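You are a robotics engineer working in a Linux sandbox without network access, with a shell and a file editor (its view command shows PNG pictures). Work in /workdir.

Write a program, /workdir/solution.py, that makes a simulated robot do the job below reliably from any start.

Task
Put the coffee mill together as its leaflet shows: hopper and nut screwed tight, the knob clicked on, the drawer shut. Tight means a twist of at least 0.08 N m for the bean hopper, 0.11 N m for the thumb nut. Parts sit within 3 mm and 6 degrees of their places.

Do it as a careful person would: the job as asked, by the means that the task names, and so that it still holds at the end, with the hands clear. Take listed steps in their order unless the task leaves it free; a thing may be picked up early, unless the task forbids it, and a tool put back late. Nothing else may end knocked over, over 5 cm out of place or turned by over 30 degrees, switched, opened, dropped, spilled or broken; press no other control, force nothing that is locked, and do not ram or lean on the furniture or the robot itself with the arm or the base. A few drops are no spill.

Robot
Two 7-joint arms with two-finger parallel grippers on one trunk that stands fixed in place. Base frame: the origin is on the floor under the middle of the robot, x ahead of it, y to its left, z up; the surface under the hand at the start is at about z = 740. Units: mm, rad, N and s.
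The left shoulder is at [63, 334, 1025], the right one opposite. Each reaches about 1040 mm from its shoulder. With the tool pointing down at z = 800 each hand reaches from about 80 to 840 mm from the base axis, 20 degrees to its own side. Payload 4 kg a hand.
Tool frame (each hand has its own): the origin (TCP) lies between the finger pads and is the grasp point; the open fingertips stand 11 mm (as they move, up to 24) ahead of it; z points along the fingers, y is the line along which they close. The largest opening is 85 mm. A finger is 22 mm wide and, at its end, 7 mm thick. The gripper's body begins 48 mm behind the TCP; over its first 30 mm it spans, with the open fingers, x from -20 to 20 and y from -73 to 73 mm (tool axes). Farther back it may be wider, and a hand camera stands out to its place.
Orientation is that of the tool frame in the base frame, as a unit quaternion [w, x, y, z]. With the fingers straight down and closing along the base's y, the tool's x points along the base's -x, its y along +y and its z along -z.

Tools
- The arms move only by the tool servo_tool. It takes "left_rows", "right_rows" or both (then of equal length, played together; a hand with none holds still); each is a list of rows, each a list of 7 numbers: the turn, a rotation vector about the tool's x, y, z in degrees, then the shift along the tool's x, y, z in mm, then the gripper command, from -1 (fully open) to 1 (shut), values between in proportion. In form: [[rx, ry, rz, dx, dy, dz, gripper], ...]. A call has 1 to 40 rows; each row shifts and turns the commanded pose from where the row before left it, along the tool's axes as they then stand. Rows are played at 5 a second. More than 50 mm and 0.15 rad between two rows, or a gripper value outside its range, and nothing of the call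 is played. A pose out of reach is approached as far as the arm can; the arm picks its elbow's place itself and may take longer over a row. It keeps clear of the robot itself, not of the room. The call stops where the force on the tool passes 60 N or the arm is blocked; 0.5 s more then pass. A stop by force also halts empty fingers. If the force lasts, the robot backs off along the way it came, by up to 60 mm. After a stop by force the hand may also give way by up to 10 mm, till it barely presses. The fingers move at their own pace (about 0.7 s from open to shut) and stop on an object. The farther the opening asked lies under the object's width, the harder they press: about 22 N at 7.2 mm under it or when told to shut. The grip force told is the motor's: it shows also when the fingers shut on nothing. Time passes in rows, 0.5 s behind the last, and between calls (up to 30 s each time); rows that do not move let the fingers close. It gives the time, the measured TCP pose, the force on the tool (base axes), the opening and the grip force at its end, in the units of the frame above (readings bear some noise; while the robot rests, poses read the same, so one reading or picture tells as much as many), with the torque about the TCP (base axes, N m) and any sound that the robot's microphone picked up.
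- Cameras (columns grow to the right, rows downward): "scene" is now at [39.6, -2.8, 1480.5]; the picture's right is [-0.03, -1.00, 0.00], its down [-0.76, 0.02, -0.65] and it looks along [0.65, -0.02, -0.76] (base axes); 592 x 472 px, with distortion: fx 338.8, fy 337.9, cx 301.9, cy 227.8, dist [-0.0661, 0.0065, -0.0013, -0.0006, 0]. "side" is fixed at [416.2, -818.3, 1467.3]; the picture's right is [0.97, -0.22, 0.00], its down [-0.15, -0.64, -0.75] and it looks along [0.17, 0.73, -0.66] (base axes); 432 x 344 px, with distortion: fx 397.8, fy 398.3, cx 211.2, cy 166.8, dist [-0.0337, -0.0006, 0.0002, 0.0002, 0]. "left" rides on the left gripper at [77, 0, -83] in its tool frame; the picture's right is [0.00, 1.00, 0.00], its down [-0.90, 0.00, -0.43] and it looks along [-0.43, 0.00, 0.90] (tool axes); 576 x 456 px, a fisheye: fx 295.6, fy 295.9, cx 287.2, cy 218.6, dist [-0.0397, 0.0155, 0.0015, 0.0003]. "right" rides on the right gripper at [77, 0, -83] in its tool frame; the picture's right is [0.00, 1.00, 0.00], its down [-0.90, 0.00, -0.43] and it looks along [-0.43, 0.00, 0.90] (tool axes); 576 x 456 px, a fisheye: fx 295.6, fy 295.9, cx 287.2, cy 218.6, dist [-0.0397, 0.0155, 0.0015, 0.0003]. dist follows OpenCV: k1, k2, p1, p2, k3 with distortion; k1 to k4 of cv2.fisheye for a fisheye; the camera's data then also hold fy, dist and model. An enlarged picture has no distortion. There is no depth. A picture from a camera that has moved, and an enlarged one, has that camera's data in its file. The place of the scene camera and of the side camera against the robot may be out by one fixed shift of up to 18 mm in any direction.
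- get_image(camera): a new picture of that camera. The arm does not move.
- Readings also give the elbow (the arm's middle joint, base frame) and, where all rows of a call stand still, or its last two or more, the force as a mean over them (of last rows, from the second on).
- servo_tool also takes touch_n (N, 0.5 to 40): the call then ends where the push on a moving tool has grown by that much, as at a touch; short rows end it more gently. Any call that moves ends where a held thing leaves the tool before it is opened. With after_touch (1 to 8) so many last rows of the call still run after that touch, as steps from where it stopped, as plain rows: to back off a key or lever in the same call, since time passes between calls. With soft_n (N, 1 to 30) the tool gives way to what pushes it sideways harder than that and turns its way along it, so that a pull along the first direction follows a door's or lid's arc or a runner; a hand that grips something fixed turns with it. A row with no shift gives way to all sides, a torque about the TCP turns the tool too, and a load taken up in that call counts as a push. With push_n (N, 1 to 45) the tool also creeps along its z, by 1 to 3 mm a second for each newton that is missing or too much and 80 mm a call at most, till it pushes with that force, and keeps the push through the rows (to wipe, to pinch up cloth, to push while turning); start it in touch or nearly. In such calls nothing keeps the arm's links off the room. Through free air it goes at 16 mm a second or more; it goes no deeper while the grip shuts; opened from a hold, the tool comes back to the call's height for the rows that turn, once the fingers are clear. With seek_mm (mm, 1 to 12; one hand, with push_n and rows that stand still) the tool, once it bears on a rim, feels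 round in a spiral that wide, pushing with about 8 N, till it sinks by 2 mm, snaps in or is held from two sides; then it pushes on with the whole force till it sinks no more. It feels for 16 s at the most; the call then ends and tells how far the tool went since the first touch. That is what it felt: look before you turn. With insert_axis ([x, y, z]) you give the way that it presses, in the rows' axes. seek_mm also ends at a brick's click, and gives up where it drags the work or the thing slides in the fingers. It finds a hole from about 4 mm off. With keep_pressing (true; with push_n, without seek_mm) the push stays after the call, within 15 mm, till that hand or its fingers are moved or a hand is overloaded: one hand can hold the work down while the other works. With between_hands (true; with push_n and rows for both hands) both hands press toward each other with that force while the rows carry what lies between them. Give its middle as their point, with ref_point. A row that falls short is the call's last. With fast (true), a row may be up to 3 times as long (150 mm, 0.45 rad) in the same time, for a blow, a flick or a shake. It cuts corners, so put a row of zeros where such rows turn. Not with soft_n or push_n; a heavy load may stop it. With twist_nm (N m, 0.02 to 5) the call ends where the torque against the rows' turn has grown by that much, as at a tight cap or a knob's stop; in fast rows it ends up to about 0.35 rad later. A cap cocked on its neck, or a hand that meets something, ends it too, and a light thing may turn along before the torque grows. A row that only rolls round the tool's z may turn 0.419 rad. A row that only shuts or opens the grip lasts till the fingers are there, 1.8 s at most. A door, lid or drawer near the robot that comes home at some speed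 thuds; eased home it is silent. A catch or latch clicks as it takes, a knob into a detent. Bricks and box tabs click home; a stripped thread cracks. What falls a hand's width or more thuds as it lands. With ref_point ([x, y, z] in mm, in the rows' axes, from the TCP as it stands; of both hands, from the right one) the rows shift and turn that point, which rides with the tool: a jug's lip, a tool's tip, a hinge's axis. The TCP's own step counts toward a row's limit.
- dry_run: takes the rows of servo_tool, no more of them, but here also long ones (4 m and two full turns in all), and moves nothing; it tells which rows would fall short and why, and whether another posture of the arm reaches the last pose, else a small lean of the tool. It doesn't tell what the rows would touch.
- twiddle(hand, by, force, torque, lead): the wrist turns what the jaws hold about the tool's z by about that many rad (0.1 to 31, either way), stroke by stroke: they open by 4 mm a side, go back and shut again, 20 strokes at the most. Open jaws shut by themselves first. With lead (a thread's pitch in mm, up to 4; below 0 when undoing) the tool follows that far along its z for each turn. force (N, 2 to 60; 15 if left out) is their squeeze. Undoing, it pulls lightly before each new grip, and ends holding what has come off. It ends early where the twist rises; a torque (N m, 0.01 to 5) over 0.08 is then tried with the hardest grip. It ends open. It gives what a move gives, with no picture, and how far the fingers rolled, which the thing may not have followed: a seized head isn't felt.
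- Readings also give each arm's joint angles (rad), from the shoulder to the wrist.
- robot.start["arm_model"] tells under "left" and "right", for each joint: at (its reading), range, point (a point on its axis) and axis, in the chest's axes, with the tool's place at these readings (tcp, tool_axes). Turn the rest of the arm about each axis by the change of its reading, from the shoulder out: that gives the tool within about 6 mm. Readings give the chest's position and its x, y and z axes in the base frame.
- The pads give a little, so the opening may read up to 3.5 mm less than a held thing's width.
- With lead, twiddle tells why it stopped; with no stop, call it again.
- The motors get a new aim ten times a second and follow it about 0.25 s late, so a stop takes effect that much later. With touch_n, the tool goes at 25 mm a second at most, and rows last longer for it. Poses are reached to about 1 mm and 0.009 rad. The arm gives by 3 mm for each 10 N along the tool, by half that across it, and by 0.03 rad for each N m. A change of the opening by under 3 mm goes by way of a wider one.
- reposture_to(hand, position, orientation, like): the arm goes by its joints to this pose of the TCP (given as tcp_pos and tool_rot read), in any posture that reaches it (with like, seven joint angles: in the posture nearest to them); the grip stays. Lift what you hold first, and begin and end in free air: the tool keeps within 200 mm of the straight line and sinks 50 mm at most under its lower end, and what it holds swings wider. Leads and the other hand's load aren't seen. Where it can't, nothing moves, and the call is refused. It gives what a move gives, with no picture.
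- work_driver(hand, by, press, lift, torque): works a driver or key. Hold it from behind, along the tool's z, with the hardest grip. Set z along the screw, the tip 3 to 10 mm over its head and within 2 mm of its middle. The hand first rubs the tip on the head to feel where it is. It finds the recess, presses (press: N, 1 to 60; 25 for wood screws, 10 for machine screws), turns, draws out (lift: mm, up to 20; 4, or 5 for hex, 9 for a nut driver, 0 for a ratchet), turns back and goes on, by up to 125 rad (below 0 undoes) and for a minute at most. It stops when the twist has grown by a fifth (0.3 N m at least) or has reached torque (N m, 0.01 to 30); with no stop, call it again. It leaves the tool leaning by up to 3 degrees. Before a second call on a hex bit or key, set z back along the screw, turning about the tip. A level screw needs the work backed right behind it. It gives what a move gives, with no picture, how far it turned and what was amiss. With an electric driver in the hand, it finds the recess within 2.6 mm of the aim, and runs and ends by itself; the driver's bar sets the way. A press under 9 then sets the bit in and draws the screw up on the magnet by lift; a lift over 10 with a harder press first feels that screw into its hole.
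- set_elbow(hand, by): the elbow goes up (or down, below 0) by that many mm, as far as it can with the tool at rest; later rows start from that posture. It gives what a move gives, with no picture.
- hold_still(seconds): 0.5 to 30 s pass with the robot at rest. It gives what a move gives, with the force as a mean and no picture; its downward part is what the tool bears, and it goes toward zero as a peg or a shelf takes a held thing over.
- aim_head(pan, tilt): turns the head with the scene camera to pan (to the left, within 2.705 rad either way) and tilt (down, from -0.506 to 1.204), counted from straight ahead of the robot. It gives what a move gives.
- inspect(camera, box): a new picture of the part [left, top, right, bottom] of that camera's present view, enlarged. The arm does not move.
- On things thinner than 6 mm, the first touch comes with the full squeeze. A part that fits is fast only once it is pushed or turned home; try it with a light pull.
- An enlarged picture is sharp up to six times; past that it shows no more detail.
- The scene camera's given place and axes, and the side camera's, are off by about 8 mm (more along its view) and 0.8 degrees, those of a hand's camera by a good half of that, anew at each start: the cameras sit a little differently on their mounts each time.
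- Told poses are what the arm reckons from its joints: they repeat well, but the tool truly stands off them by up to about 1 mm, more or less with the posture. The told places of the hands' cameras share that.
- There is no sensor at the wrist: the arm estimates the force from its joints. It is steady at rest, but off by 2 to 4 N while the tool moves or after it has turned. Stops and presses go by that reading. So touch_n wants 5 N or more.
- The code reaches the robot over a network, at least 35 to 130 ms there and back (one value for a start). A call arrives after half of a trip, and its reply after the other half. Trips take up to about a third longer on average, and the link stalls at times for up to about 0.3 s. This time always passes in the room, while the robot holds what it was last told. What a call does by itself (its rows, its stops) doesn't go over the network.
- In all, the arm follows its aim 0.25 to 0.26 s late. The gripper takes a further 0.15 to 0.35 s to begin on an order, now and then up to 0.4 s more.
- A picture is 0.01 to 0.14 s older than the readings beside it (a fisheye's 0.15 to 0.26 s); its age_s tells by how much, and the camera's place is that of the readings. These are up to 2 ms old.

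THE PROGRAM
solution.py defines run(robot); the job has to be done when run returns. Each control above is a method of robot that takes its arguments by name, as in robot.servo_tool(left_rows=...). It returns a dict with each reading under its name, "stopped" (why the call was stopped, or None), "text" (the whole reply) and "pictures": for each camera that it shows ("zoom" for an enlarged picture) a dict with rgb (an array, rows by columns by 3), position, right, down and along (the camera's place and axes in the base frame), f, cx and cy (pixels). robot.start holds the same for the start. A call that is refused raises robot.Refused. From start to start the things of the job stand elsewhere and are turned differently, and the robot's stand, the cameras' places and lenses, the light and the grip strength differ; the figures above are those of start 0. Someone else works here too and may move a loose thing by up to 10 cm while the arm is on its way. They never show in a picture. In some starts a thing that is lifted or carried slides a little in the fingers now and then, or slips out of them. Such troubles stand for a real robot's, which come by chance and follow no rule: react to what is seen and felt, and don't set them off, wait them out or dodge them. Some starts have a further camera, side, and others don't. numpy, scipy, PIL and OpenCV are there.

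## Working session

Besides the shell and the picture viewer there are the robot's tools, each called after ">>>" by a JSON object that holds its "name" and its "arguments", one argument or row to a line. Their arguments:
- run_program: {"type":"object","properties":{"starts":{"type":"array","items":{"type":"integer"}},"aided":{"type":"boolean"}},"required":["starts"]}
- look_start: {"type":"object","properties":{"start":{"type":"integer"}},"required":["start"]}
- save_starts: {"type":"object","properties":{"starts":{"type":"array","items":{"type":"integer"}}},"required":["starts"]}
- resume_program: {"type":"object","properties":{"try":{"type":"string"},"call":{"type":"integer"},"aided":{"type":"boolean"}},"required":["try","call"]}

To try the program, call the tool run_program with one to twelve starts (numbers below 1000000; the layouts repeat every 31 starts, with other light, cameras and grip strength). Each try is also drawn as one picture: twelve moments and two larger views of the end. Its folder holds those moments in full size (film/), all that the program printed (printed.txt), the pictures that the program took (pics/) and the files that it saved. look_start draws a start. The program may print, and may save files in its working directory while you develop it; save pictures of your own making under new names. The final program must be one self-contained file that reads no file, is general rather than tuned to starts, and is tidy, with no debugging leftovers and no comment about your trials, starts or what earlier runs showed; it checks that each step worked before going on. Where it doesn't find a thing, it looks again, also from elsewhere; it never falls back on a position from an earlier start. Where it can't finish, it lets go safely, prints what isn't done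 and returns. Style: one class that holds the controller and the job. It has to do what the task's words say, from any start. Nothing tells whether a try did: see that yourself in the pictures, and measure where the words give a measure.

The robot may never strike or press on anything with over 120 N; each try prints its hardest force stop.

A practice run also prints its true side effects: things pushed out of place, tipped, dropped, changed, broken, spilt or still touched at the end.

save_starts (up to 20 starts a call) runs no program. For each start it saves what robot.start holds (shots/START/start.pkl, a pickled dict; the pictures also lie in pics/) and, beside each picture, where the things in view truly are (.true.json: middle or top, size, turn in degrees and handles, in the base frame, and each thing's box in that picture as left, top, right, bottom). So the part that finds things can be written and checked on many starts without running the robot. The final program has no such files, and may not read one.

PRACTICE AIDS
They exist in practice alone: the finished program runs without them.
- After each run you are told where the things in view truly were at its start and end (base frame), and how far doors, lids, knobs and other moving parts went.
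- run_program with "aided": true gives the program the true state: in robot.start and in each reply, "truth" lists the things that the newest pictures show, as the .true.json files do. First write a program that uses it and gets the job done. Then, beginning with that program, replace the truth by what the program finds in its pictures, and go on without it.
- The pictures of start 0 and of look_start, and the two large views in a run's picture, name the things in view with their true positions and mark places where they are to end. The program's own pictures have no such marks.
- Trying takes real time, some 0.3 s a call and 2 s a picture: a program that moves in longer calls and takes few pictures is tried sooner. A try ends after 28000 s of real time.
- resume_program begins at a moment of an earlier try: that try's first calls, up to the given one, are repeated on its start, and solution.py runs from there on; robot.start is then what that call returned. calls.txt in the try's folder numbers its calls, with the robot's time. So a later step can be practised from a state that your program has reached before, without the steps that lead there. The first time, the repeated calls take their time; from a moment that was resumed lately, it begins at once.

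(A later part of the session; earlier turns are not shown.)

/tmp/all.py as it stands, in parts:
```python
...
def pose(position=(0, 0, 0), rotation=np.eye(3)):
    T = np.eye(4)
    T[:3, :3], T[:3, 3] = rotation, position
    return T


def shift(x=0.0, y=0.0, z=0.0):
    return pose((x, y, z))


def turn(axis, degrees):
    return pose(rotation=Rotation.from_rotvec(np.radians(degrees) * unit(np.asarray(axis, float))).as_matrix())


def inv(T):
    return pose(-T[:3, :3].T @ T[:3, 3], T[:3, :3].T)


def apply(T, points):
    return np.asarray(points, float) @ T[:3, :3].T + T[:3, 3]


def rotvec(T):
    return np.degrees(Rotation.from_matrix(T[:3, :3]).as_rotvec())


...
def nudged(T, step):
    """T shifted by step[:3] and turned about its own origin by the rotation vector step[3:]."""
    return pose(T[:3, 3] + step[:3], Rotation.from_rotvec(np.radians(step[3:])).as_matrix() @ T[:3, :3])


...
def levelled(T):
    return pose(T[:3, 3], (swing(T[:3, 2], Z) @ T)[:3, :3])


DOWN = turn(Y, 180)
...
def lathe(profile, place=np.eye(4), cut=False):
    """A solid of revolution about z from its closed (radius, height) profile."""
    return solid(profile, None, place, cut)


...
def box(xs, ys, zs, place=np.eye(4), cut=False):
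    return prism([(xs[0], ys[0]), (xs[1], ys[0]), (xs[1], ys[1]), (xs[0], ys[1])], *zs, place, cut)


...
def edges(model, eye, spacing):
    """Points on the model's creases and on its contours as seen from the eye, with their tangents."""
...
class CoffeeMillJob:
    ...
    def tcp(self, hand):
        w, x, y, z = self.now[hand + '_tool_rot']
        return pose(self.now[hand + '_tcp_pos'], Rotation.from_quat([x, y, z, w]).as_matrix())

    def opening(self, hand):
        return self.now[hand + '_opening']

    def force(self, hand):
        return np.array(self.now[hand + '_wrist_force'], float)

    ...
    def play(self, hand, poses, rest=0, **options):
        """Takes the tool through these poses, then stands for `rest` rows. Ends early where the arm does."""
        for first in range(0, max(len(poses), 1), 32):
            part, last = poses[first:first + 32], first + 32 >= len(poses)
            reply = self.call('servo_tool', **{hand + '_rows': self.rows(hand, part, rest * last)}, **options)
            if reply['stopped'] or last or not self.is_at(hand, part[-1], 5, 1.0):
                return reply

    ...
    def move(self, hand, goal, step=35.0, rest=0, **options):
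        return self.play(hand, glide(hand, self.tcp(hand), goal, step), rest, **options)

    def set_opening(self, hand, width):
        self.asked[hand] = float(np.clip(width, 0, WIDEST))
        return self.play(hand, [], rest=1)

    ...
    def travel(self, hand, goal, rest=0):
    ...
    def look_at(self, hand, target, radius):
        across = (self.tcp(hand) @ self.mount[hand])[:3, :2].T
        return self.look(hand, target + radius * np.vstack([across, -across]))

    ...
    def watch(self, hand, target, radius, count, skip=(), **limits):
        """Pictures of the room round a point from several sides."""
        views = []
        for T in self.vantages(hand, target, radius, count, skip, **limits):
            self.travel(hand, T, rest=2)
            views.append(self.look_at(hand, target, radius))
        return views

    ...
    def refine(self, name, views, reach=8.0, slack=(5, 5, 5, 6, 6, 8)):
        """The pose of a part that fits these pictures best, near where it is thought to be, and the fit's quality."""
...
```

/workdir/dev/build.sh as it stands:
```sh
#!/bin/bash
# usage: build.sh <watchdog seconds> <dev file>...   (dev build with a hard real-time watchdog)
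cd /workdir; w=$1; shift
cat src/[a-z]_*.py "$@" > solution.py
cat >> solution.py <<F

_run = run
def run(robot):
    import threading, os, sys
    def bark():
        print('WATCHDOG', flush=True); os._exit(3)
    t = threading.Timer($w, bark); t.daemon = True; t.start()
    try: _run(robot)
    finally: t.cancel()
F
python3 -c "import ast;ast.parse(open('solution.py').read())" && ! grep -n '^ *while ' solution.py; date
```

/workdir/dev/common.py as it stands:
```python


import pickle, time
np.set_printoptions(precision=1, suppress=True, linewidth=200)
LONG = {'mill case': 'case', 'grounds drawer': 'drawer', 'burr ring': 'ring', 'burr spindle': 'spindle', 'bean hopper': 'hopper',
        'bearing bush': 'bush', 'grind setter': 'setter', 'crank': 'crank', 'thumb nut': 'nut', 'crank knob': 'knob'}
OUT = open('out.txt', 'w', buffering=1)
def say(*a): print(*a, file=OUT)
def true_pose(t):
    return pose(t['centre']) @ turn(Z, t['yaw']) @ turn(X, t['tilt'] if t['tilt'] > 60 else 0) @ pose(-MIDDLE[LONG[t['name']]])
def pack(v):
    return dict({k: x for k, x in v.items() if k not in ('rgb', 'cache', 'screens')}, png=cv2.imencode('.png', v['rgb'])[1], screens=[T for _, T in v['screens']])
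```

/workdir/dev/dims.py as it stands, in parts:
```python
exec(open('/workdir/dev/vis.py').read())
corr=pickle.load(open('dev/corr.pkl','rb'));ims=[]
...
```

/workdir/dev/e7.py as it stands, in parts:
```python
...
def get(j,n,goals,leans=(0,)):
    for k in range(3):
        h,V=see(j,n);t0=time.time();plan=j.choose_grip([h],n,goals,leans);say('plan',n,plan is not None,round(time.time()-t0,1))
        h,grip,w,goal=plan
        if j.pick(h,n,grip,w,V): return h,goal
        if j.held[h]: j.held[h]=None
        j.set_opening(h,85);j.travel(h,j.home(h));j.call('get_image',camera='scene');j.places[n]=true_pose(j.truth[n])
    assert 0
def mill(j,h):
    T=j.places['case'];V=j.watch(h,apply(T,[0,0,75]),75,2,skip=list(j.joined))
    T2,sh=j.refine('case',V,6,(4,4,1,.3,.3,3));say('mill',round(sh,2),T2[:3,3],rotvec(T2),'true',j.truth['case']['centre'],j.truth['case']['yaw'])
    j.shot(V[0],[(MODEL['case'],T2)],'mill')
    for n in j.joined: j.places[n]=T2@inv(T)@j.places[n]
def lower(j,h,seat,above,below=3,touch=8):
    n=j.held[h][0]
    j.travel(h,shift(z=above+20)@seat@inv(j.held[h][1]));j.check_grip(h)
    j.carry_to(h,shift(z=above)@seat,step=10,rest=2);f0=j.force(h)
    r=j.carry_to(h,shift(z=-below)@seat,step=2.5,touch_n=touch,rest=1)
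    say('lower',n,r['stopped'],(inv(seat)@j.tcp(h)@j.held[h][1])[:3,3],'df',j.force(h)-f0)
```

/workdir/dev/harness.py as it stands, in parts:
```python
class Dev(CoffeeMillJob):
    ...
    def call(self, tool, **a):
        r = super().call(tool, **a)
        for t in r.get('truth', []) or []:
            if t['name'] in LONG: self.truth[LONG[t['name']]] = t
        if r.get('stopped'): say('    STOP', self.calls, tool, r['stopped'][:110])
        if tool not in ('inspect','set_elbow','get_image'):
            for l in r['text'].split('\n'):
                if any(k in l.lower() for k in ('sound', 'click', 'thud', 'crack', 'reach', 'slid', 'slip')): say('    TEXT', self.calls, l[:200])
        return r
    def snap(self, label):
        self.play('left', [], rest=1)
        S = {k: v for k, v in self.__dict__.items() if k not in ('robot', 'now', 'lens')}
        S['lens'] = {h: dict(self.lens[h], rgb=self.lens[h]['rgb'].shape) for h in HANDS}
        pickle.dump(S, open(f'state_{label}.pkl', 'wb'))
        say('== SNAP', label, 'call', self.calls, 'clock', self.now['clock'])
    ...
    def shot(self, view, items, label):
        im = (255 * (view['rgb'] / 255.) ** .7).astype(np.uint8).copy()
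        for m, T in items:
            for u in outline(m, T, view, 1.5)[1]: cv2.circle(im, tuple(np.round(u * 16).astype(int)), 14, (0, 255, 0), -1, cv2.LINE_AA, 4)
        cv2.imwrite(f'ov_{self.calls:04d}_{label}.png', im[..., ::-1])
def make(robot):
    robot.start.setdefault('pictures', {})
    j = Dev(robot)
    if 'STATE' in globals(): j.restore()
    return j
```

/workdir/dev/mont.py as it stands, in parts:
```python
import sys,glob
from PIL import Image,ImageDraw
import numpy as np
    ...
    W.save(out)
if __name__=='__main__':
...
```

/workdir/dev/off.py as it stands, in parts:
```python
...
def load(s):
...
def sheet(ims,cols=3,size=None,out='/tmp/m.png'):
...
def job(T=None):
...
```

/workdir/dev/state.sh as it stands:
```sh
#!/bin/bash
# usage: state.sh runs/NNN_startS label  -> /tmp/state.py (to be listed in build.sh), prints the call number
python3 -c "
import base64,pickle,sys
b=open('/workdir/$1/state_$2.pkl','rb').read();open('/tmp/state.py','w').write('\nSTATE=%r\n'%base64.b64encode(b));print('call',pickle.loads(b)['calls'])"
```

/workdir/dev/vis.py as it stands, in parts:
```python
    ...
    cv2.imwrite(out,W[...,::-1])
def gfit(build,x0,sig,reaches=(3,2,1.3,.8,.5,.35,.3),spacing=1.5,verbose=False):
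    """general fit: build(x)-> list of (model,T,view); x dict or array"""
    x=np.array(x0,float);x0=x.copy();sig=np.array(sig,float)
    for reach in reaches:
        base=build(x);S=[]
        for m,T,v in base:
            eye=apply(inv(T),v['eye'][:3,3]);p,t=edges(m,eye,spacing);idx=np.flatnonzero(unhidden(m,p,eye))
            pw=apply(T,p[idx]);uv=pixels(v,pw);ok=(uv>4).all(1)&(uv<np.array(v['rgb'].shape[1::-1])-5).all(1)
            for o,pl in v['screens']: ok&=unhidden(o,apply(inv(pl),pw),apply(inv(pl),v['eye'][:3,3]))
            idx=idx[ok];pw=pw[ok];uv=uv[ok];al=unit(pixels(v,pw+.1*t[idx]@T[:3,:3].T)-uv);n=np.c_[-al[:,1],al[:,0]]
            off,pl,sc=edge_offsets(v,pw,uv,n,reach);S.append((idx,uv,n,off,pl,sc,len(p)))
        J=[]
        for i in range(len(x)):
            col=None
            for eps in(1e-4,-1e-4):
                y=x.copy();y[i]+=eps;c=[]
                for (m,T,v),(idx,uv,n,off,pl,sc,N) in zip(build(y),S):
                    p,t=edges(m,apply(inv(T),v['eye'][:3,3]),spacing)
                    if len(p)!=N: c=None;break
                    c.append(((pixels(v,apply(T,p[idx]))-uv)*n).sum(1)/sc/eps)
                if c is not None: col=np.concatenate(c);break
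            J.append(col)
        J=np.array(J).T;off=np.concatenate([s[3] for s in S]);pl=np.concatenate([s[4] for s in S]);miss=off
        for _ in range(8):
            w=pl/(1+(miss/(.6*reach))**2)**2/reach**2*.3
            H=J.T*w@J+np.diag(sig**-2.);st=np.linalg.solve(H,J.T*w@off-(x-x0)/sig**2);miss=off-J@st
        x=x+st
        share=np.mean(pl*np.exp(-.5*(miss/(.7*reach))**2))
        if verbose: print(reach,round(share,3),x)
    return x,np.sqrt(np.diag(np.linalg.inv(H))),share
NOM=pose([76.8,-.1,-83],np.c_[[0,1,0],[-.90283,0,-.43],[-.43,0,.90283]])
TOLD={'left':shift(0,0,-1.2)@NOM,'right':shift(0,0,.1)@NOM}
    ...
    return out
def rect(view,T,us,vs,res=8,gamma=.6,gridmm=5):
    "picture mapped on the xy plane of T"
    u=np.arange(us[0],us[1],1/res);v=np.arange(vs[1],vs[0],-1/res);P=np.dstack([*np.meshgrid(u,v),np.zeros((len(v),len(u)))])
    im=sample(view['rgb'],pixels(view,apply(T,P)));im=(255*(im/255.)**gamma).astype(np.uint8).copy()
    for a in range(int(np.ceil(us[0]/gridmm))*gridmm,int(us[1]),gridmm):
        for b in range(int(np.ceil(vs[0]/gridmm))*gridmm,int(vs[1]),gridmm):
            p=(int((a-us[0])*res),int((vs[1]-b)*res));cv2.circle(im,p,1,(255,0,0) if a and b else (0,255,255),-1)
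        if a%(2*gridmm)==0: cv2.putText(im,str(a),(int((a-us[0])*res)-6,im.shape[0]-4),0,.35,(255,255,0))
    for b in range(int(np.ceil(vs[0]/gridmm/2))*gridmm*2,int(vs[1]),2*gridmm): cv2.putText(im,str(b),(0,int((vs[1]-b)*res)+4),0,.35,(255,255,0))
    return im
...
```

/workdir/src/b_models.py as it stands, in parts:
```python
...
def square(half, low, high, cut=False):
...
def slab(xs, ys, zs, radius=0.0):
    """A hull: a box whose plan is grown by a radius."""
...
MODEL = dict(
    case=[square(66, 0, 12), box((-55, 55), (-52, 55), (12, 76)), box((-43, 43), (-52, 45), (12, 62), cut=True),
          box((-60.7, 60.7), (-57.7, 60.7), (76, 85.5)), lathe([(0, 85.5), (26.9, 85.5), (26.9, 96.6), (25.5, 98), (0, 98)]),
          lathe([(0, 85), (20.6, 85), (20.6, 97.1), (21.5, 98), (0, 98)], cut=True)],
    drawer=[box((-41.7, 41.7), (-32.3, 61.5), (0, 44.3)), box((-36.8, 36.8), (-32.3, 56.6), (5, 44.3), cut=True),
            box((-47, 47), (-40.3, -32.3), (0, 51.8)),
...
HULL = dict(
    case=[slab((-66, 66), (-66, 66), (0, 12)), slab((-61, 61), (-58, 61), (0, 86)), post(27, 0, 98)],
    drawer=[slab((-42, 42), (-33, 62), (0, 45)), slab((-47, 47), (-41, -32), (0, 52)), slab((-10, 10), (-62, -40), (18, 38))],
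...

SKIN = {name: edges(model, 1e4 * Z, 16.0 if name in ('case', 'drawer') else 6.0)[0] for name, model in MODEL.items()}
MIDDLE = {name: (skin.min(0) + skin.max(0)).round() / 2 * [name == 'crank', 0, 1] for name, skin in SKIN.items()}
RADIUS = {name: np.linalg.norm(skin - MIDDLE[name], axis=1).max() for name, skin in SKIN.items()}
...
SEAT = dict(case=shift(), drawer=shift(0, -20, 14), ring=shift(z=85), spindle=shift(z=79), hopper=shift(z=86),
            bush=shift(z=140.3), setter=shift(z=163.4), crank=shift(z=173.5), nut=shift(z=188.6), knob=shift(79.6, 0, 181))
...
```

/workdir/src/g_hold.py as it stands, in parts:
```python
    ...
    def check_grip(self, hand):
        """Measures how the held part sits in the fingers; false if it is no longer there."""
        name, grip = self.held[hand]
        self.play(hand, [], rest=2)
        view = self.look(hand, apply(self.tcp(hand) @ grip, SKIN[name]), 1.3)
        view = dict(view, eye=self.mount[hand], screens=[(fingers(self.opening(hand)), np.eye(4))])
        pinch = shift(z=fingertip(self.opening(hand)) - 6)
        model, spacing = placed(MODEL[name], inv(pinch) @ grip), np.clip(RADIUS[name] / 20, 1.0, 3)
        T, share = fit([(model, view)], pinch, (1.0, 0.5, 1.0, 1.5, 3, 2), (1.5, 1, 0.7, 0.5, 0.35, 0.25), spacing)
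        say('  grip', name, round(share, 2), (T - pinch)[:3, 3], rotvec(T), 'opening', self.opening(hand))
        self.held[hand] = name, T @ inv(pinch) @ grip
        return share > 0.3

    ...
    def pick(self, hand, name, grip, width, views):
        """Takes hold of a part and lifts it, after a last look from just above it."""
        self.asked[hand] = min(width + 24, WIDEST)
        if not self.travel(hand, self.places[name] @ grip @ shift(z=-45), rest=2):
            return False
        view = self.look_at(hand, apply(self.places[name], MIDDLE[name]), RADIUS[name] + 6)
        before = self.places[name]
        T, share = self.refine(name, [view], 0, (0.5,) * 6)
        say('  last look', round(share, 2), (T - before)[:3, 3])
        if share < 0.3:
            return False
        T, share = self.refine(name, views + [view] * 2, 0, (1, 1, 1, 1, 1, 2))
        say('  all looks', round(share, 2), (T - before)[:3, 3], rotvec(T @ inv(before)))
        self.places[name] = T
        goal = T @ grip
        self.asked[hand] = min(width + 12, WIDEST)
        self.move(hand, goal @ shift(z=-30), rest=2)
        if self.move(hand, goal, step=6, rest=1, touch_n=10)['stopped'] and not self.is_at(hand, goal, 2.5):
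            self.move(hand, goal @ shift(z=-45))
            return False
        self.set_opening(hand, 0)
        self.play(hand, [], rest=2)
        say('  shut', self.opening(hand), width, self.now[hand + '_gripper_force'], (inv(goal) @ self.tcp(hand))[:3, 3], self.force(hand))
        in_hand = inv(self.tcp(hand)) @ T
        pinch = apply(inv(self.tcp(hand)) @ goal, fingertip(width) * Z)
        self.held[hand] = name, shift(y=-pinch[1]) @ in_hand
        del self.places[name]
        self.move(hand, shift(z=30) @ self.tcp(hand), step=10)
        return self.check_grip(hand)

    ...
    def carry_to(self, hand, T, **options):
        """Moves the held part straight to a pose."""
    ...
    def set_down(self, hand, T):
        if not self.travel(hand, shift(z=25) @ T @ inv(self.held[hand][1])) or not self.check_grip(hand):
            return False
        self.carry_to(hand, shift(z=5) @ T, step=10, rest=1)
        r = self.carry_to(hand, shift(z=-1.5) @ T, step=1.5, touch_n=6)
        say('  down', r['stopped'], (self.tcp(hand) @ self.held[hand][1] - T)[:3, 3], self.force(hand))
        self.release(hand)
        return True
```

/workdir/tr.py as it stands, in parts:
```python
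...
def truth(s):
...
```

View /tmp/m.png

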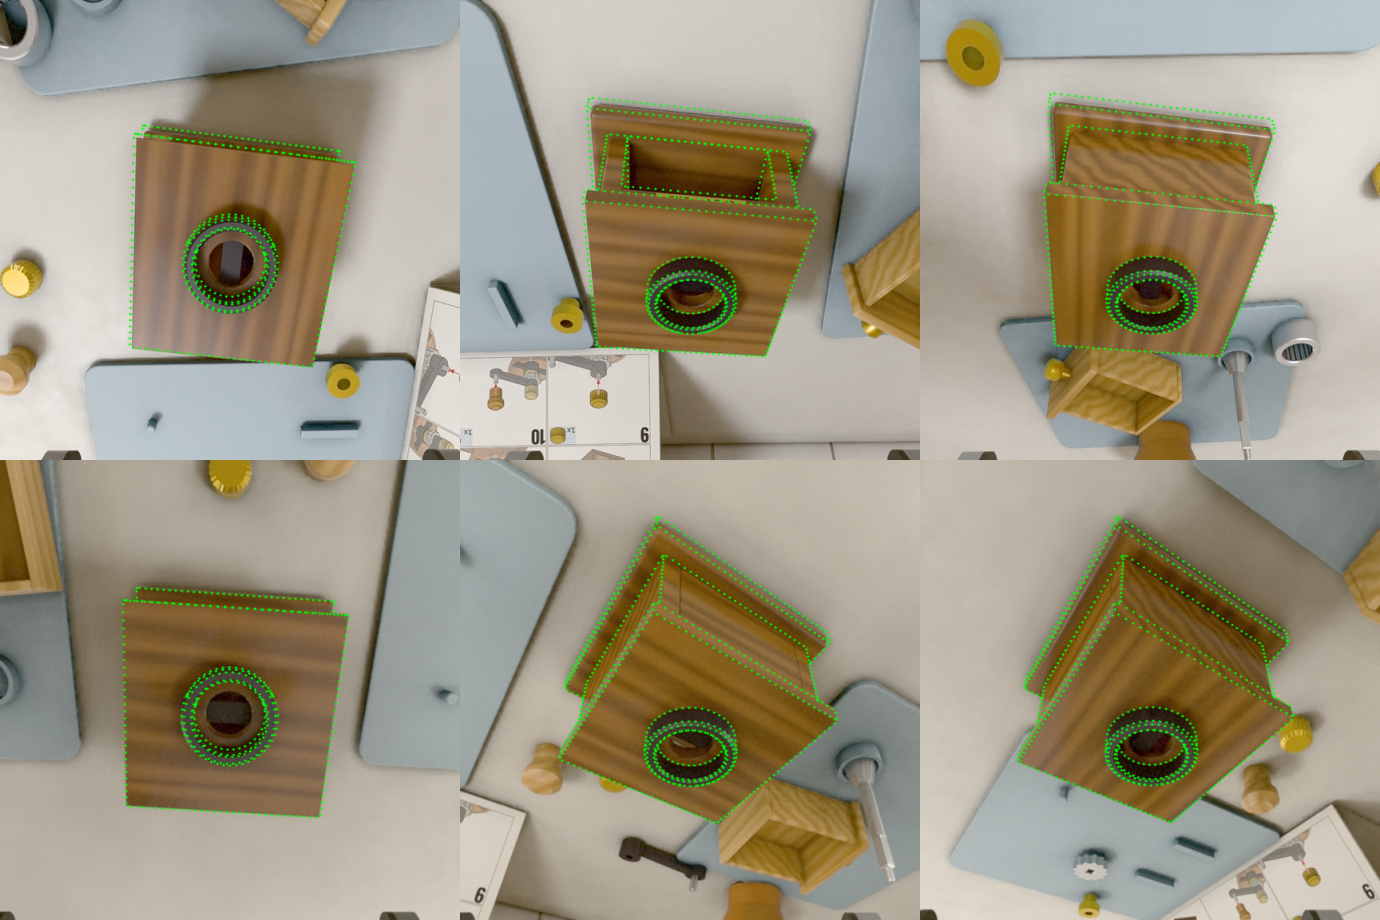

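```bash
cd /workdir; python3 - <<'E'
s=open('/workdir/dev/vis.py').read()
g=s[s.index('def gfit'):s.index('NOM=pose')]+s[s.index('def rect'):]
open('/workdir/dev/off.py','a').write(g)
E
cat > /tmp/t.py <<'E'
exec(open('/workdir/dev/off.py').read())
ims=[]
for s,k in ((5,1),(9,2)):
    V,T=load(s);j=job(T);P,sh=j.refine('case',V['case'])
    for v in V['case']:
        e=apply(inv(P),v['eye'][:3,3]);print(e)
    v=min(V['case'],key=lambda v:apply(inv(P),v['eye'][:3,3])[1])
    ims+=[rect(v,P@shift(0,-52,0)@turn(X,90),(-75,75),(-20,95),res=4.5,gamma=.5)]
    ims+=[rect(v,P@shift(0,-66,0)@turn(X,90),(-75,75),(-20,95),res=4.5,gamma=.5)]
sheet(ims,2)
E
python3 /tmp/t.py
```

```text
[-61.34  -4.59 369.48]
[  23.42 -212.12  298.8 ]
[213.45  27.37 295.71]
[-120.23  -70.15  348.17]
[   3.51 -210.68  303.93]
[ 186.69 -101.4   301.86]
```

View /tmp/m.png

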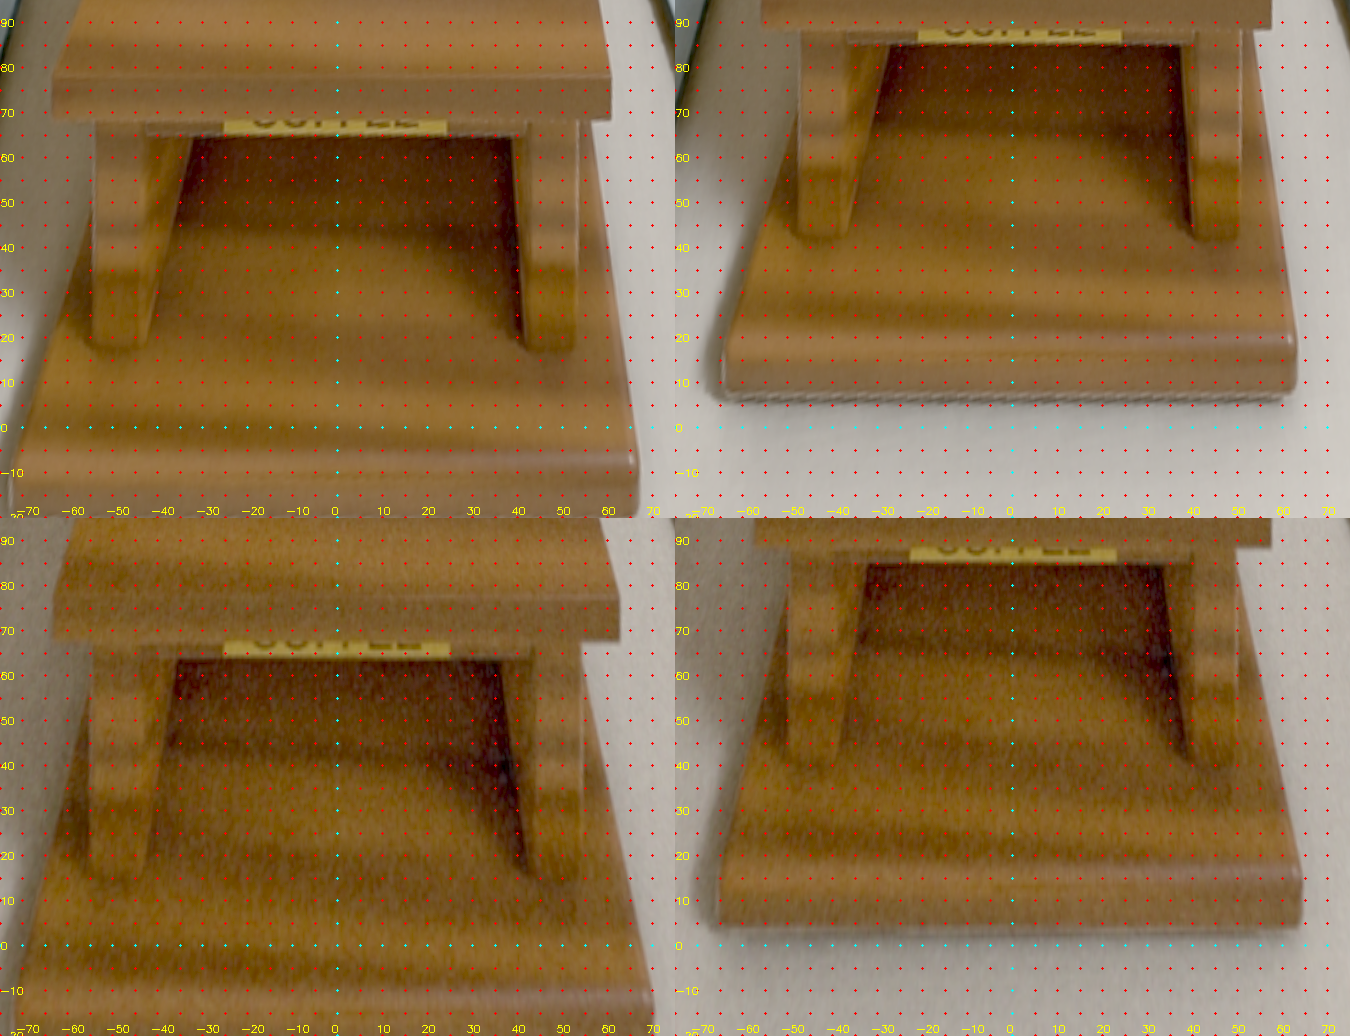

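```bash
cd /workdir; cat > /tmp/t.py <<'E'
exec(open('/workdir/dev/off.py').read())
from functools import lru_cache
@lru_cache(None)
def case(b,z0,z1,w,yf,yb,o,zo,t,tf,tb,t0,t1,ro,ri,h,rh):
    return [square(b,z0,z1),box((-w,w),(yf,yb),(14,t0)),box((-o,o),(yf,45),(14,zo),cut=True),box((-t,t),(tf,tb),(t0,t1)),
      lathe([(0,t1),(ro,t1),(ro,h-1.4),(ro-1.4,h),(0,h)]),lathe([(0,t0),(rh,t0),(rh,t1),(ri,t1),(ri,h-.9),(ri+.9,h),(0,h)],cut=True)]
d0=[65.5,2.5,13,55,-52,55,43,64,60.7,-57.7,60.7,76.5,85.5,26.9,20.6,98,14];k=len(d0)
S=[]
for s in (2,4,6,9,11,12,14,19):
    V,T=load(s);j=job(T);P,sh=j.refine('case',V['case']);P=levelled(P);P[2,3]=740;S.append((P,V['case']))
def build(x):
    return [(case(*x[:k]),nudged(P,np.r_[x[k+4*i:k+4*i+3],0,0,x[k+4*i+3]]),v) for i,(P,V) in enumerate(S) for v in V]
x,sd,sh=gfit(build,d0+[0]*(4*len(S)),[1]*k+[1,1,.5,.7]*len(S),reaches=(2,1.3,1,.7,.5,.35),spacing=4)
print(sh,x[:k],sd[:k],x[k:].reshape(-1,4))
E
time python3 /tmp/t.py
```

```text
0.4696560078190147 [ 65.87   5.16  10.9   54.64 -52.17  55.05  43.24  63.65  60.67 -57.91  60.76  74.64  84.86  26.84  20.85  98.04  13.52] [0.03 0.18 0.15 0.05 0.07 0.08 0.09 0.2  0.03 0.04 0.05 0.16 0.12 0.02 0.03 0.12 0.05] [[ 0.38 -0.33  0.64  0.09]
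 [ 0.34 -0.39  0.22 -0.1 ]
 [-0.07  0.52 -0.27  0.  ]
 [-0.9   0.56 -0.43  0.1 ]
 [ 0.3  -0.25 -0.07 -0.03]
 [ 0.06 -0.13 -0.96 -0.07]
 [ 0.1   0.02  0.14 -0.06]
 [ 0.23 -0.79 -0.05 -0.05]]
real	0m21.785s
user	0m22.329s
sys	0m0.378s
```

```bash
cd /workdir; python3 - <<'E'
s=open('src/b_models.py').read()
a=s.index("    case=[square(66");b=s.index("    drawer=[box((-41.7")
s=s[:a]+"""    case=[square(65.8, 4.5, 11.5), box((-54.7, 54.7), (-52.2, 55), (14, 75)), box((-43.2, 43.2), (-52.2, 45), (14, 63.7), cut=True),
          box((-60.7, 60.7), (-57.9, 60.7), (75, 85)), lathe([(0, 85), (26.85, 85), (26.85, 96.6), (25.5, 98), (0, 98)]),
          lathe([(0, 75), (13.5, 75), (13.5, 85), (20.8, 85), (20.8, 97.1), (21.7, 98), (0, 98)], cut=True)],
"""+s[b:]
s=s.replace("slab((-66, 66), (-66, 66), (0, 12))","slab((-66, 66), (-66, 66), (0, 14))")
s=s.replace("SKIN = {name: edges(model, 1e4 * Z, 16.0 if name in ('case', 'drawer') else 6.0)[0] for name, model in MODEL.items()}\nMIDDLE = {name: (skin.min(0) + skin.max(0)).round() / 2 * [name == 'crank', 0, 1] for name, skin in SKIN.items()}",
"SKIN = {name: edges(model, 1e4 * Z, 16.0 if name in ('case', 'drawer') else 6.0)[0] for name, model in MODEL.items()}\nMIDDLE = {name: np.array([40.0 * (name == 'crank'), 0, skin[:, 2].max() / 2]) for name, skin in SKIN.items()}")
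open('src/b_models.py','w').write(s)
s=open('src/g_hold.py').read()
s=s.replace("if share < 0.3:","if share < 0.22:").replace("return share > 0.3","return share > 0.22")
open('src/g_hold.py','w').write(s)
s=open('dev/harness.py').read()
s=s.replace("r['stopped'][:110]","r['stopped'][:90]")
open('dev/harness.py','w').write(s)
s=open('dev/e7.py').read()
s=s.replace("say('lower',n,r['stopped'],","say('lower',n,bool(r['stopped']),")
open('dev/e7.py','w').write(s)
E
sed -i "s/say('  down', r\['stopped'\]/say('  down', bool(r['stopped'])/" src/g_hold.py
cat > dev/e7b.py <<'E'
def run(robot):
    j=make(robot);j.call('get_image',camera='scene')
    h,goal=get(j,'hopper',[(shift(400,-0+250,740)@turn(Z,a),0) for a in range(0,360,30)],(0,10,-10,20,-20,30,-30))
    say(rotvec(j.held[h][1]@DOWN));j.set_down(h,shift(450,280,740)@pose(rotation=goal[:3,:3]))
    h,goal=get(j,'hopper',[(j.places['case']@SEAT['hopper']@turn(Z,a),0) for a in range(0,360,30)])
    j.move(h,shift(z=20)@j.tcp(h));mill(j,h);seat=j.places['case']@SEAT['hopper'];seat=pose(seat[:3,3],goal[:3,:3])
    j.travel(h,shift(z=125)@seat@inv(j.held[h][1]));j.check_grip(h)
    j.carry_to(h,shift(z=125)@seat,rest=2);f0=j.force(h)
    for z in (70,50,25,16,-3):
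        r=j.carry_to(h,shift(z=z)@seat,step=4 if z>20 else 1.5,touch_n=6,rest=2)
        say('lower',z,bool(r['stopped']),(inv(seat)@j.tcp(h)@j.held[h][1])[:3,3],'df',j.force(h)-f0)
        if r['stopped']: break
    j.snap('g')
    o='right';V=j.watch(o,apply(j.places['case'],[0,0,100]),60,1,skip=j.joined,elevations=(15,25))
    j.shot(V[0],[(MODEL['case'],j.places['case']),(MODEL['hopper'],j.tcp(h)@j.held[h][1])],'hop')
    j.snap('h')
    say(j.now['text'])
    for k in range(8):
        r=j.play(h,[j.tcp(h)@turn(Z,10*(i+1)) for i in range(2)],rest=2,push_n=5,twist_nm=0.15)
        say('turn',k,r['stopped'],(inv(seat)@j.tcp(h)@j.held[h][1])[:3,3],rotvec(inv(seat)@j.tcp(h)@j.held[h][1]),j.force(h)-f0,j.now[h+'_torque'],round(np.degrees(j.now[h+'_joint angles'][6])))
    say(r['text'])
    j.look_at(o,apply(j.places['case'],[0,0,100]),60)
E
dev/state.sh runs/013_start7 f; dev/build.sh 900 dev/common.py dev/harness.py /tmp/state.py dev/e7.py dev/e7b.py; tail -2 runs/013_start7/calls.txt
```

```text
call 206
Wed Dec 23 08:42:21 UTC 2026
205 352.8 s inspect
206 353.9 s servo_tool
```

>>> {"name": "resume_program", "arguments": {
  "try": "013_start7",
  "call": 206,
  "aided": true
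}}

```text
start 7: the program ran to its end; ended at 482 s after 67 calls; force stops 0; side effects: mill hopper is still touched; picture: runs/014_start7/film.png
truly, at the start (base frame, mm): mill case middle [703.0, 44.0, 789.0], turned -92.0 degrees; grounds drawer middle [682.0, 292.0, 774.0], turned 13.0 degrees; burr ring middle [437.0, 277.0, 752.0], turned 52.0 degrees; burr spindle middle [609.0, 185.0, 808.0], turned -90.0 degrees; bearing bush middle [473.0, -184.0, 752.0], turned 128.0 degrees; grind setter middle [684.0, -221.0, 761.0], turned -89.0 degrees; crank middle [743.0, -162.0, 768.0], turned 108.0 degrees; bean hopper middle [831.0, 374.0, 778.0], turned 108.0 degrees; thumb nut middle [577.0, -180.0, 757.0], turned -54.0 degrees; crank knob middle [655.0, -383.0, 761.0], turned 160.0 degrees; parts board middle [693.0, -201.0, 751.0], turned -89.0 degrees; parts board middle [689.0, 255.0, 751.0], turned -90.0 degrees
truly, at the end (base frame, mm): mill case middle [418.0, 30.0, 789.0], turned -90.0 degrees; grounds drawer middle [398.0, 30.0, 780.0], turned -90.0 degrees; burr ring middle [418.0, 30.0, 837.0], turned 30.0 degrees; burr spindle middle [418.0, 30.0, 879.0], turned -90.0 degrees; bearing bush middle [473.0, -184.0, 752.0], turned 128.0 degrees; grind setter middle [684.0, -221.0, 761.0], turned -89.0 degrees; crank middle [743.0, -162.0, 768.0], turned 108.0 degrees; bean hopper middle [418.0, 30.0, 863.0], turned 20.0 degrees; thumb nut middle [577.0, -180.0, 757.0], turned -54.0 degrees; crank knob middle [655.0, -383.0, 761.0], turned 160.0 degrees; parts board middle [693.0, -201.0, 751.0], turned -89.0 degrees; parts board middle [689.0, 255.0, 751.0], turned -90.0 degrees; coffee mill leaflet middle [930.0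, -223.0, 873.0], turned -89.0 degrees
```

```bash
cd /workdir; d=$(ls -d runs/* | tail -1); echo $d; cat $d/out.txt | cut -c1-250; ls $d
```

```text
runs/014_start7
see hopper left 0.28 [833.5 375.9 777.9] 108.4 2.9 true [831.0, 374.0, 778.0] 108.0 9
plan hopper True 0.1
  last look 0.24 [-0.1  0.  -0.1]
  all looks 0.26 [-0.1 -0.  -0. ] [-0.1  0.  -0. ]
  shut 30.0 30.0 38.3 [-0.4  0.3 -0.9] [1.5 0.3 3.6]
  grip hopper 0.25 [ 0.4 -0.1  0. ] [-0.1  1.8  0.7] opening 30.0
[-12.9  29.8 -43.2]
  grip hopper 0.27 [ 0.2 -0.   0.1] [-0.   0.9  0.3] opening 30.0
  down False [ 1.2 -0.4  0.6] [ 2.1 -1.2  1.6]
see hopper left 0.49 [452.6 278.9 773.5] -154.1 0.4 true [452.0, 279.0, 773.0] -154.0 0
plan hopper True 0.1
  last look 0.7 [-0.2 -0.2  0.2]
  all looks 0.56 [-0.2 -0.3  0.1] [-0.2  0.2 -0. ]
  shut 28.8 30.0 38.6 [ 0.6 -0.1 -0.4] [ 0.4 -2.   0. ]
  grip hopper 0.64 [ 0.  -0.1 -0.2] [-0.   0.1  0.1] opening 28.8
mill 0.41 [417.9  30.2 742.5] [  0.1   0.2 -90.3] true [418.0, 30.0, 789.0] -90.0
  grip hopper 0.6 [-0.2 -0.   0. ] [ 0.1 -0.2  0. ] opening 28.8
lower 70 False [ 0.6  0.4 70.7] df [-0.1  0.9 -1.3]
lower 50 False [ 0.1 -0.  49.7] df [-0.3  0.1 -0.3]
lower 25 False [ 0.6 -0.2 25.5] df [ 0.3  1.1 -1. ]
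lower 16 False [-0.1 -0.2 15.9] df [ 0.7 -0.2 -0.2]
    STOP 260 servo_tool stopped in row 10 (left hand): the force on the tool changed by as much as was asked; the 
lower -3 True [-1.  -0.1  3. ] df [-0.3  1.2 -0.4]
== SNAP g call 261 clock 464.8
== SNAP h call 264 clock 469.2
clock: 469.2
left_tcp_pos: [419.2, 29.1, 909.3]
left_tool_rot: [-0.003, 0.966, -0.258, 0.002]
left_wrist_force: [-0.3, 0.5, -3.4]
left_mean force: [-0.27, 0.46, -3.02]
left_torque: [-0.26, -0.27, -0.04]
left_opening: 28.8
left_gripper_force: 39.2
left_joint angles: [1.084, 0.553, 0.588, 1.658, -0.339, 1.035, 0.133]
left_elbow: [171.0, 134.9, 1381.1]
right_tcp_pos: [522.5, -147.9, 993.5]
right_tool_rot: [-0.19, 0.802, -0.461, -0.329]
right_wrist_force: [-5.4, 1.8, -1.0]
right_mean force: [-5.34, 1.83, -0.91]
right_torque: [-0.19, -0.2, 0.0]
right_opening: 85.2
right_gripper_force: 0.1
right_joint angles: [0.351, 0.812, 0.733, 1.257, -1.009, 1.89, -0.667]
right_elbow: [352.1, -231.2, 1311.2]
left joints allow a turn about the tool's z of: [4.189, -3.84]
chest position: [-0.1, 0.0, 1024.9]
chest axes: [[1.0, 0.0, 0.0], [0.0, 1.0, 0.0], [0.0, 0.0, 1.0]]
head pan, tilt: [0.042, 0.906]
turn 0 None [-0.9  0.   2.7] [ -0.2   0.5 -19.9] [-2.3  1.5  5.2] [-0.02, -0.34, -0.1] 25
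turn 1 None [-0.5  0.3  2.8] [ -0.2   0.3 -40. ] [-3.1  0.6  5. ] [-0.24, 0.14, -0.16] 42
turn 2 None [-0.5  0.3  2.6] [ -0.3   0.3 -60.1] [-2.5  0.5  4.7] [-0.13, 0.09, 0.05] 58
turn 3 None [-0.2  0.4  2.4] [ -0.2   0.5 -79.9] [-3.8 -0.6  3.2] [-0.17, -0.12, -0.12] 75
turn 4 None [0.1 0.2 2.1] [  -0.3    0.2 -100.1] [-5.3  1.4  4.3] [-0.18, -0.02, -0.1] 92
turn 5 None [-0.2  0.2  1.8] [  -0.3    0.4 -120.2] [-4.5  2.   4.6] [-0.26, 0.06, -0.19] 110
turn 6 None [0.2 0.  1.5] [  -0.2    0.2 -139.8] [-3.4  2.8  4. ] [-0.39, 0.17, -0.17] 126
turn 7 None [ 0.5 -0.1  1.2] [   0.3    0.1 -159.8] [-3.3  4.8  4.4] [-0.49, 0.43, -0.29] 144
clock: 481.7
left_tcp_pos: [417.2, 30.1, 907.5]
left_tool_rot: [-0.003, 0.088, 0.996, 0.001]
left_wrist_force: [-3.2, 4.1, 2.5]
left_mean force: [-3.19, 4.13, 2.35]
left_torque: [-0.49, 0.43, -0.29]
left_opening: 28.8
left_gripper_force: 39.7
left_joint angles: [0.546, 0.527, -0.223, 1.639, 0.133, 0.995, 2.505]
left_elbow: [243.1, 225.0, 1389.1]
right_tcp_pos: [522.1, -147.7, 993.8]
right_tool_rot: [-0.19, 0.802, -0.461, -0.329]
right_wrist_force: [-5.0, 2.0, -1.6]
right_mean force: [-4.8, 2.05, -1.58]
right_torque: [-0.05, -0.05, 0.06]
right_opening: 85.2
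right_gripper_force: 0.1
right_joint angles: [0.351, 0.812, 0.733, 1.258, -1.009, 1.89, -0.667]
right_elbow: [352.1, -231.2, 1311.2]
left joints allow a turn about the tool's z of: [1.396, -6.283]
chest position: [-0.3, 0.1, 1024.9]
chest axes: [[1.0, 0.0, 0.0002], [0.0, 1.0, -0.0001], [-0.0002, 0.0001, 1.0]]
head pan, tilt: [0.042, 0.906]
calls.txt
film
film.png
out.txt
ov_0251_mill.png
ov_0263_hop.png
pics
printed.txt
solution.py
state_g.pkl
state_h.pkl
```

```bash
cd /workdir; cat > dev/e7c.py <<'E'
def run(robot):
    j=make(robot);h='left';o='right';C=j.places['case']
    def tr():
        j.look_at(o,apply(C,[0,0,100]),70);say('   TRUE',[(n,j.truth[n]['centre'],j.truth[n]['yaw']) for n in('case','hopper','spindle') if n in j.truth],j.tcp(h)[:3,3],j.opening(h))
    tr()
    j.set_opening(h,40);j.move(h,shift(z=6.3)@j.tcp(h),rest=2);tr()
    for k in range(3):
        r=j.call('twiddle',hand=h,by=6,force=15,torque=0.12,lead=3);say([l for l in r['text'].split('\n') if not l.startswith(('left_','right_','chest','head'))],{k:v for k,v in r.items() if not k.startswith(('left_','right_','chest','head','text','truth'))});tr()
    j.asked[h]=j.opening(h);j.held[h]=None
    j.snap('i')
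E
dev/state.sh runs/014_start7 h; dev/build.sh 900 dev/common.py dev/harness.py /tmp/state.py dev/e7.py dev/e7c.py; python3 dev/mont.py runs/014_start7/ov_*.png
```

```text
call 264
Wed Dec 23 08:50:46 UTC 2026
```

View /tmp/m.png

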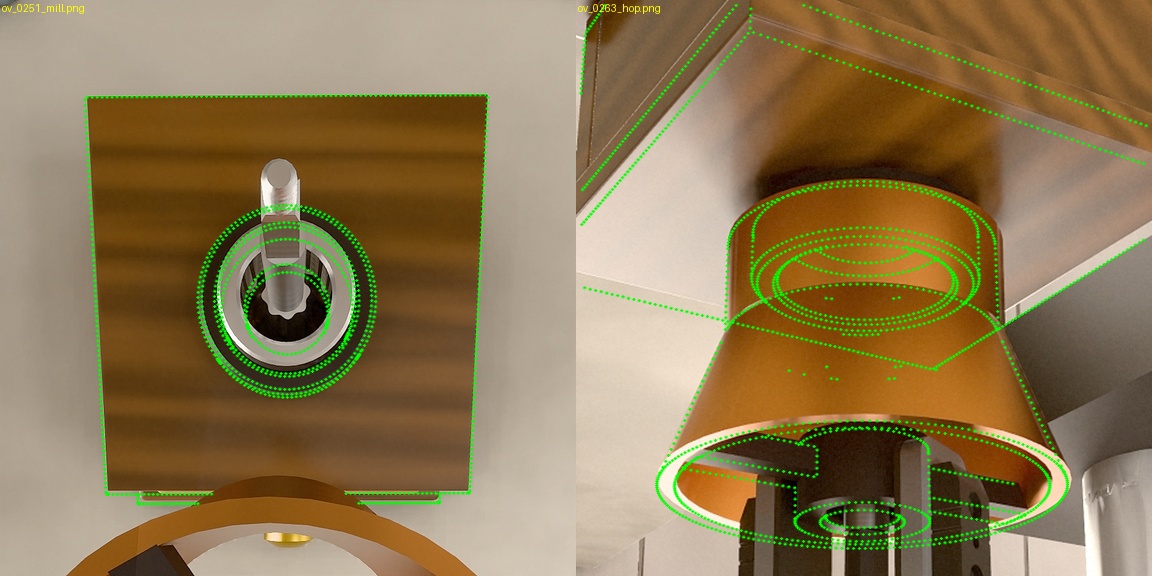

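>>> {"name": "resume_program", "arguments": {
  "try": "014_start7",
  "call": 264,
  "aided": true
}}

```text
start 7: the program ran to its end; ended at 537 s after 11 calls; force stops 0; side effects: none; picture: runs/015_start7/film.png
truly, at the start (base frame, mm): mill case middle [703.0, 44.0, 789.0], turned -92.0 degrees; grounds drawer middle [682.0, 292.0, 774.0], turned 13.0 degrees; burr ring middle [437.0, 277.0, 752.0], turned 52.0 degrees; burr spindle middle [609.0, 185.0, 808.0], turned -90.0 degrees; bearing bush middle [473.0, -184.0, 752.0], turned 128.0 degrees; grind setter middle [684.0, -221.0, 761.0], turned -89.0 degrees; crank middle [743.0, -162.0, 768.0], turned 108.0 degrees; bean hopper middle [831.0, 374.0, 778.0], turned 108.0 degrees; thumb nut middle [577.0, -180.0, 757.0], turned -54.0 degrees; crank knob middle [655.0, -383.0, 761.0], turned 160.0 degrees; parts board middle [693.0, -201.0, 751.0], turned -89.0 degrees; parts board middle [689.0, 255.0, 751.0], turned -90.0 degrees
truly, at the end (base frame, mm): mill case middle [418.0, 31.0, 789.0], turned -94.0 degrees; grounds drawer middle [398.0, 32.0, 780.0], turned -94.0 degrees; burr ring middle [418.0, 31.0, 837.0], turned 26.0 degrees; burr spindle middle [418.0, 31.0, 879.0], turned -94.0 degrees; bearing bush middle [473.0, -184.0, 752.0], turned 128.0 degrees; grind setter middle [684.0, -221.0, 761.0], turned -89.0 degrees; crank middle [743.0, -162.0, 768.0], turned 108.0 degrees; bean hopper middle [418.0, 31.0, 859.0], turned -3.0 degrees; thumb nut middle [577.0, -180.0, 757.0], turned -54.0 degrees; crank knob middle [655.0, -383.0, 761.0], turned 160.0 degrees; parts board middle [693.0, -201.0, 751.0], turned -89.0 degrees; parts board middle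 [689.0, 255.0, 751.0], turned -90.0 degrees; coffee mill leaflet middle [930.0, -223.0, 873.0], turned -89.0 degrees
```

```bash
cd /workdir; d=$(ls -d runs/* | tail -1); echo $d; cat $d/out.txt | cut -c1-900; ls $d
```

```text
runs/015_start7
   TRUE [('case', [418.0, 30.0, 789.0], -90.0), ('hopper', [418.0, 30.0, 865.0], -180.0), ('spindle', [418.0, 30.0, 879.0], -90.0)] [419.   29.  909.5] 28.8
   TRUE [('case', [418.0, 30.0, 789.0], -90.0), ('hopper', [418.0, 30.0, 865.0], -180.0), ('spindle', [418.0, 30.0, 879.0], -90.0)] [419.   29.4 915.5] 40.4
['clock: 495.6', 'fingers rolled: 6.004', 'strokes: 3'] {'stopped': None, 'clock': 495.6, 'fingers rolled': 6.004, 'strokes': 3, 'pictures': {}}
   TRUE [('case', [418.0, 30.0, 789.0], -91.0), ('hopper', [418.0, 30.0, 861.0], -164.0), ('spindle', [418.0, 30.0, 879.0], -90.0)] [417.3  30.  912.2] 44.8
    STOP 271 twiddle the twist at the wrist rose to the torque asked for
['clock: 523.0', 'fingers rolled: 3.072', 'strokes: 3', 'stopped: the twist at the wrist rose to the torque asked for'] {'stopped': 'the twist at the wrist rose to the torque asked for', 'clock': 523.0, 'fingers rolled': 3.072, 'strokes': 3, 'pictures': {}}
   TRUE [('case', [418.0, 30.0, 789.0], -94.0), ('hopper', [418.0, 30.0, 859.0], -1.0), ('spindle', [418.0, 31.0, 879.0], -94.0)] [418.1  29.8 910.8] 44.8
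    STOP 273 twiddle the twist at the wrist rose to the torque asked for
['clock: 535.8', 'fingers rolled: 0.035', 'strokes: 2', 'stopped: the twist at the wrist rose to the torque asked for'] {'stopped': 'the twist at the wrist rose to the torque asked for', 'clock': 535.8, 'fingers rolled': 0.035, 'strokes': 2, 'pictures': {}}
   TRUE [('case', [418.0, 31.0, 789.0], -94.0), ('hopper', [418.0, 31.0, 859.0], -3.0), ('spindle', [418.0, 31.0, 879.0], -94.0)] [417.8  29.8 910.9] 44.8
== SNAP i call 275 clock 537.0
calls.txt
film
film.png
out.txt
pics
printed.txt
solution.py
state_i.pkl
```

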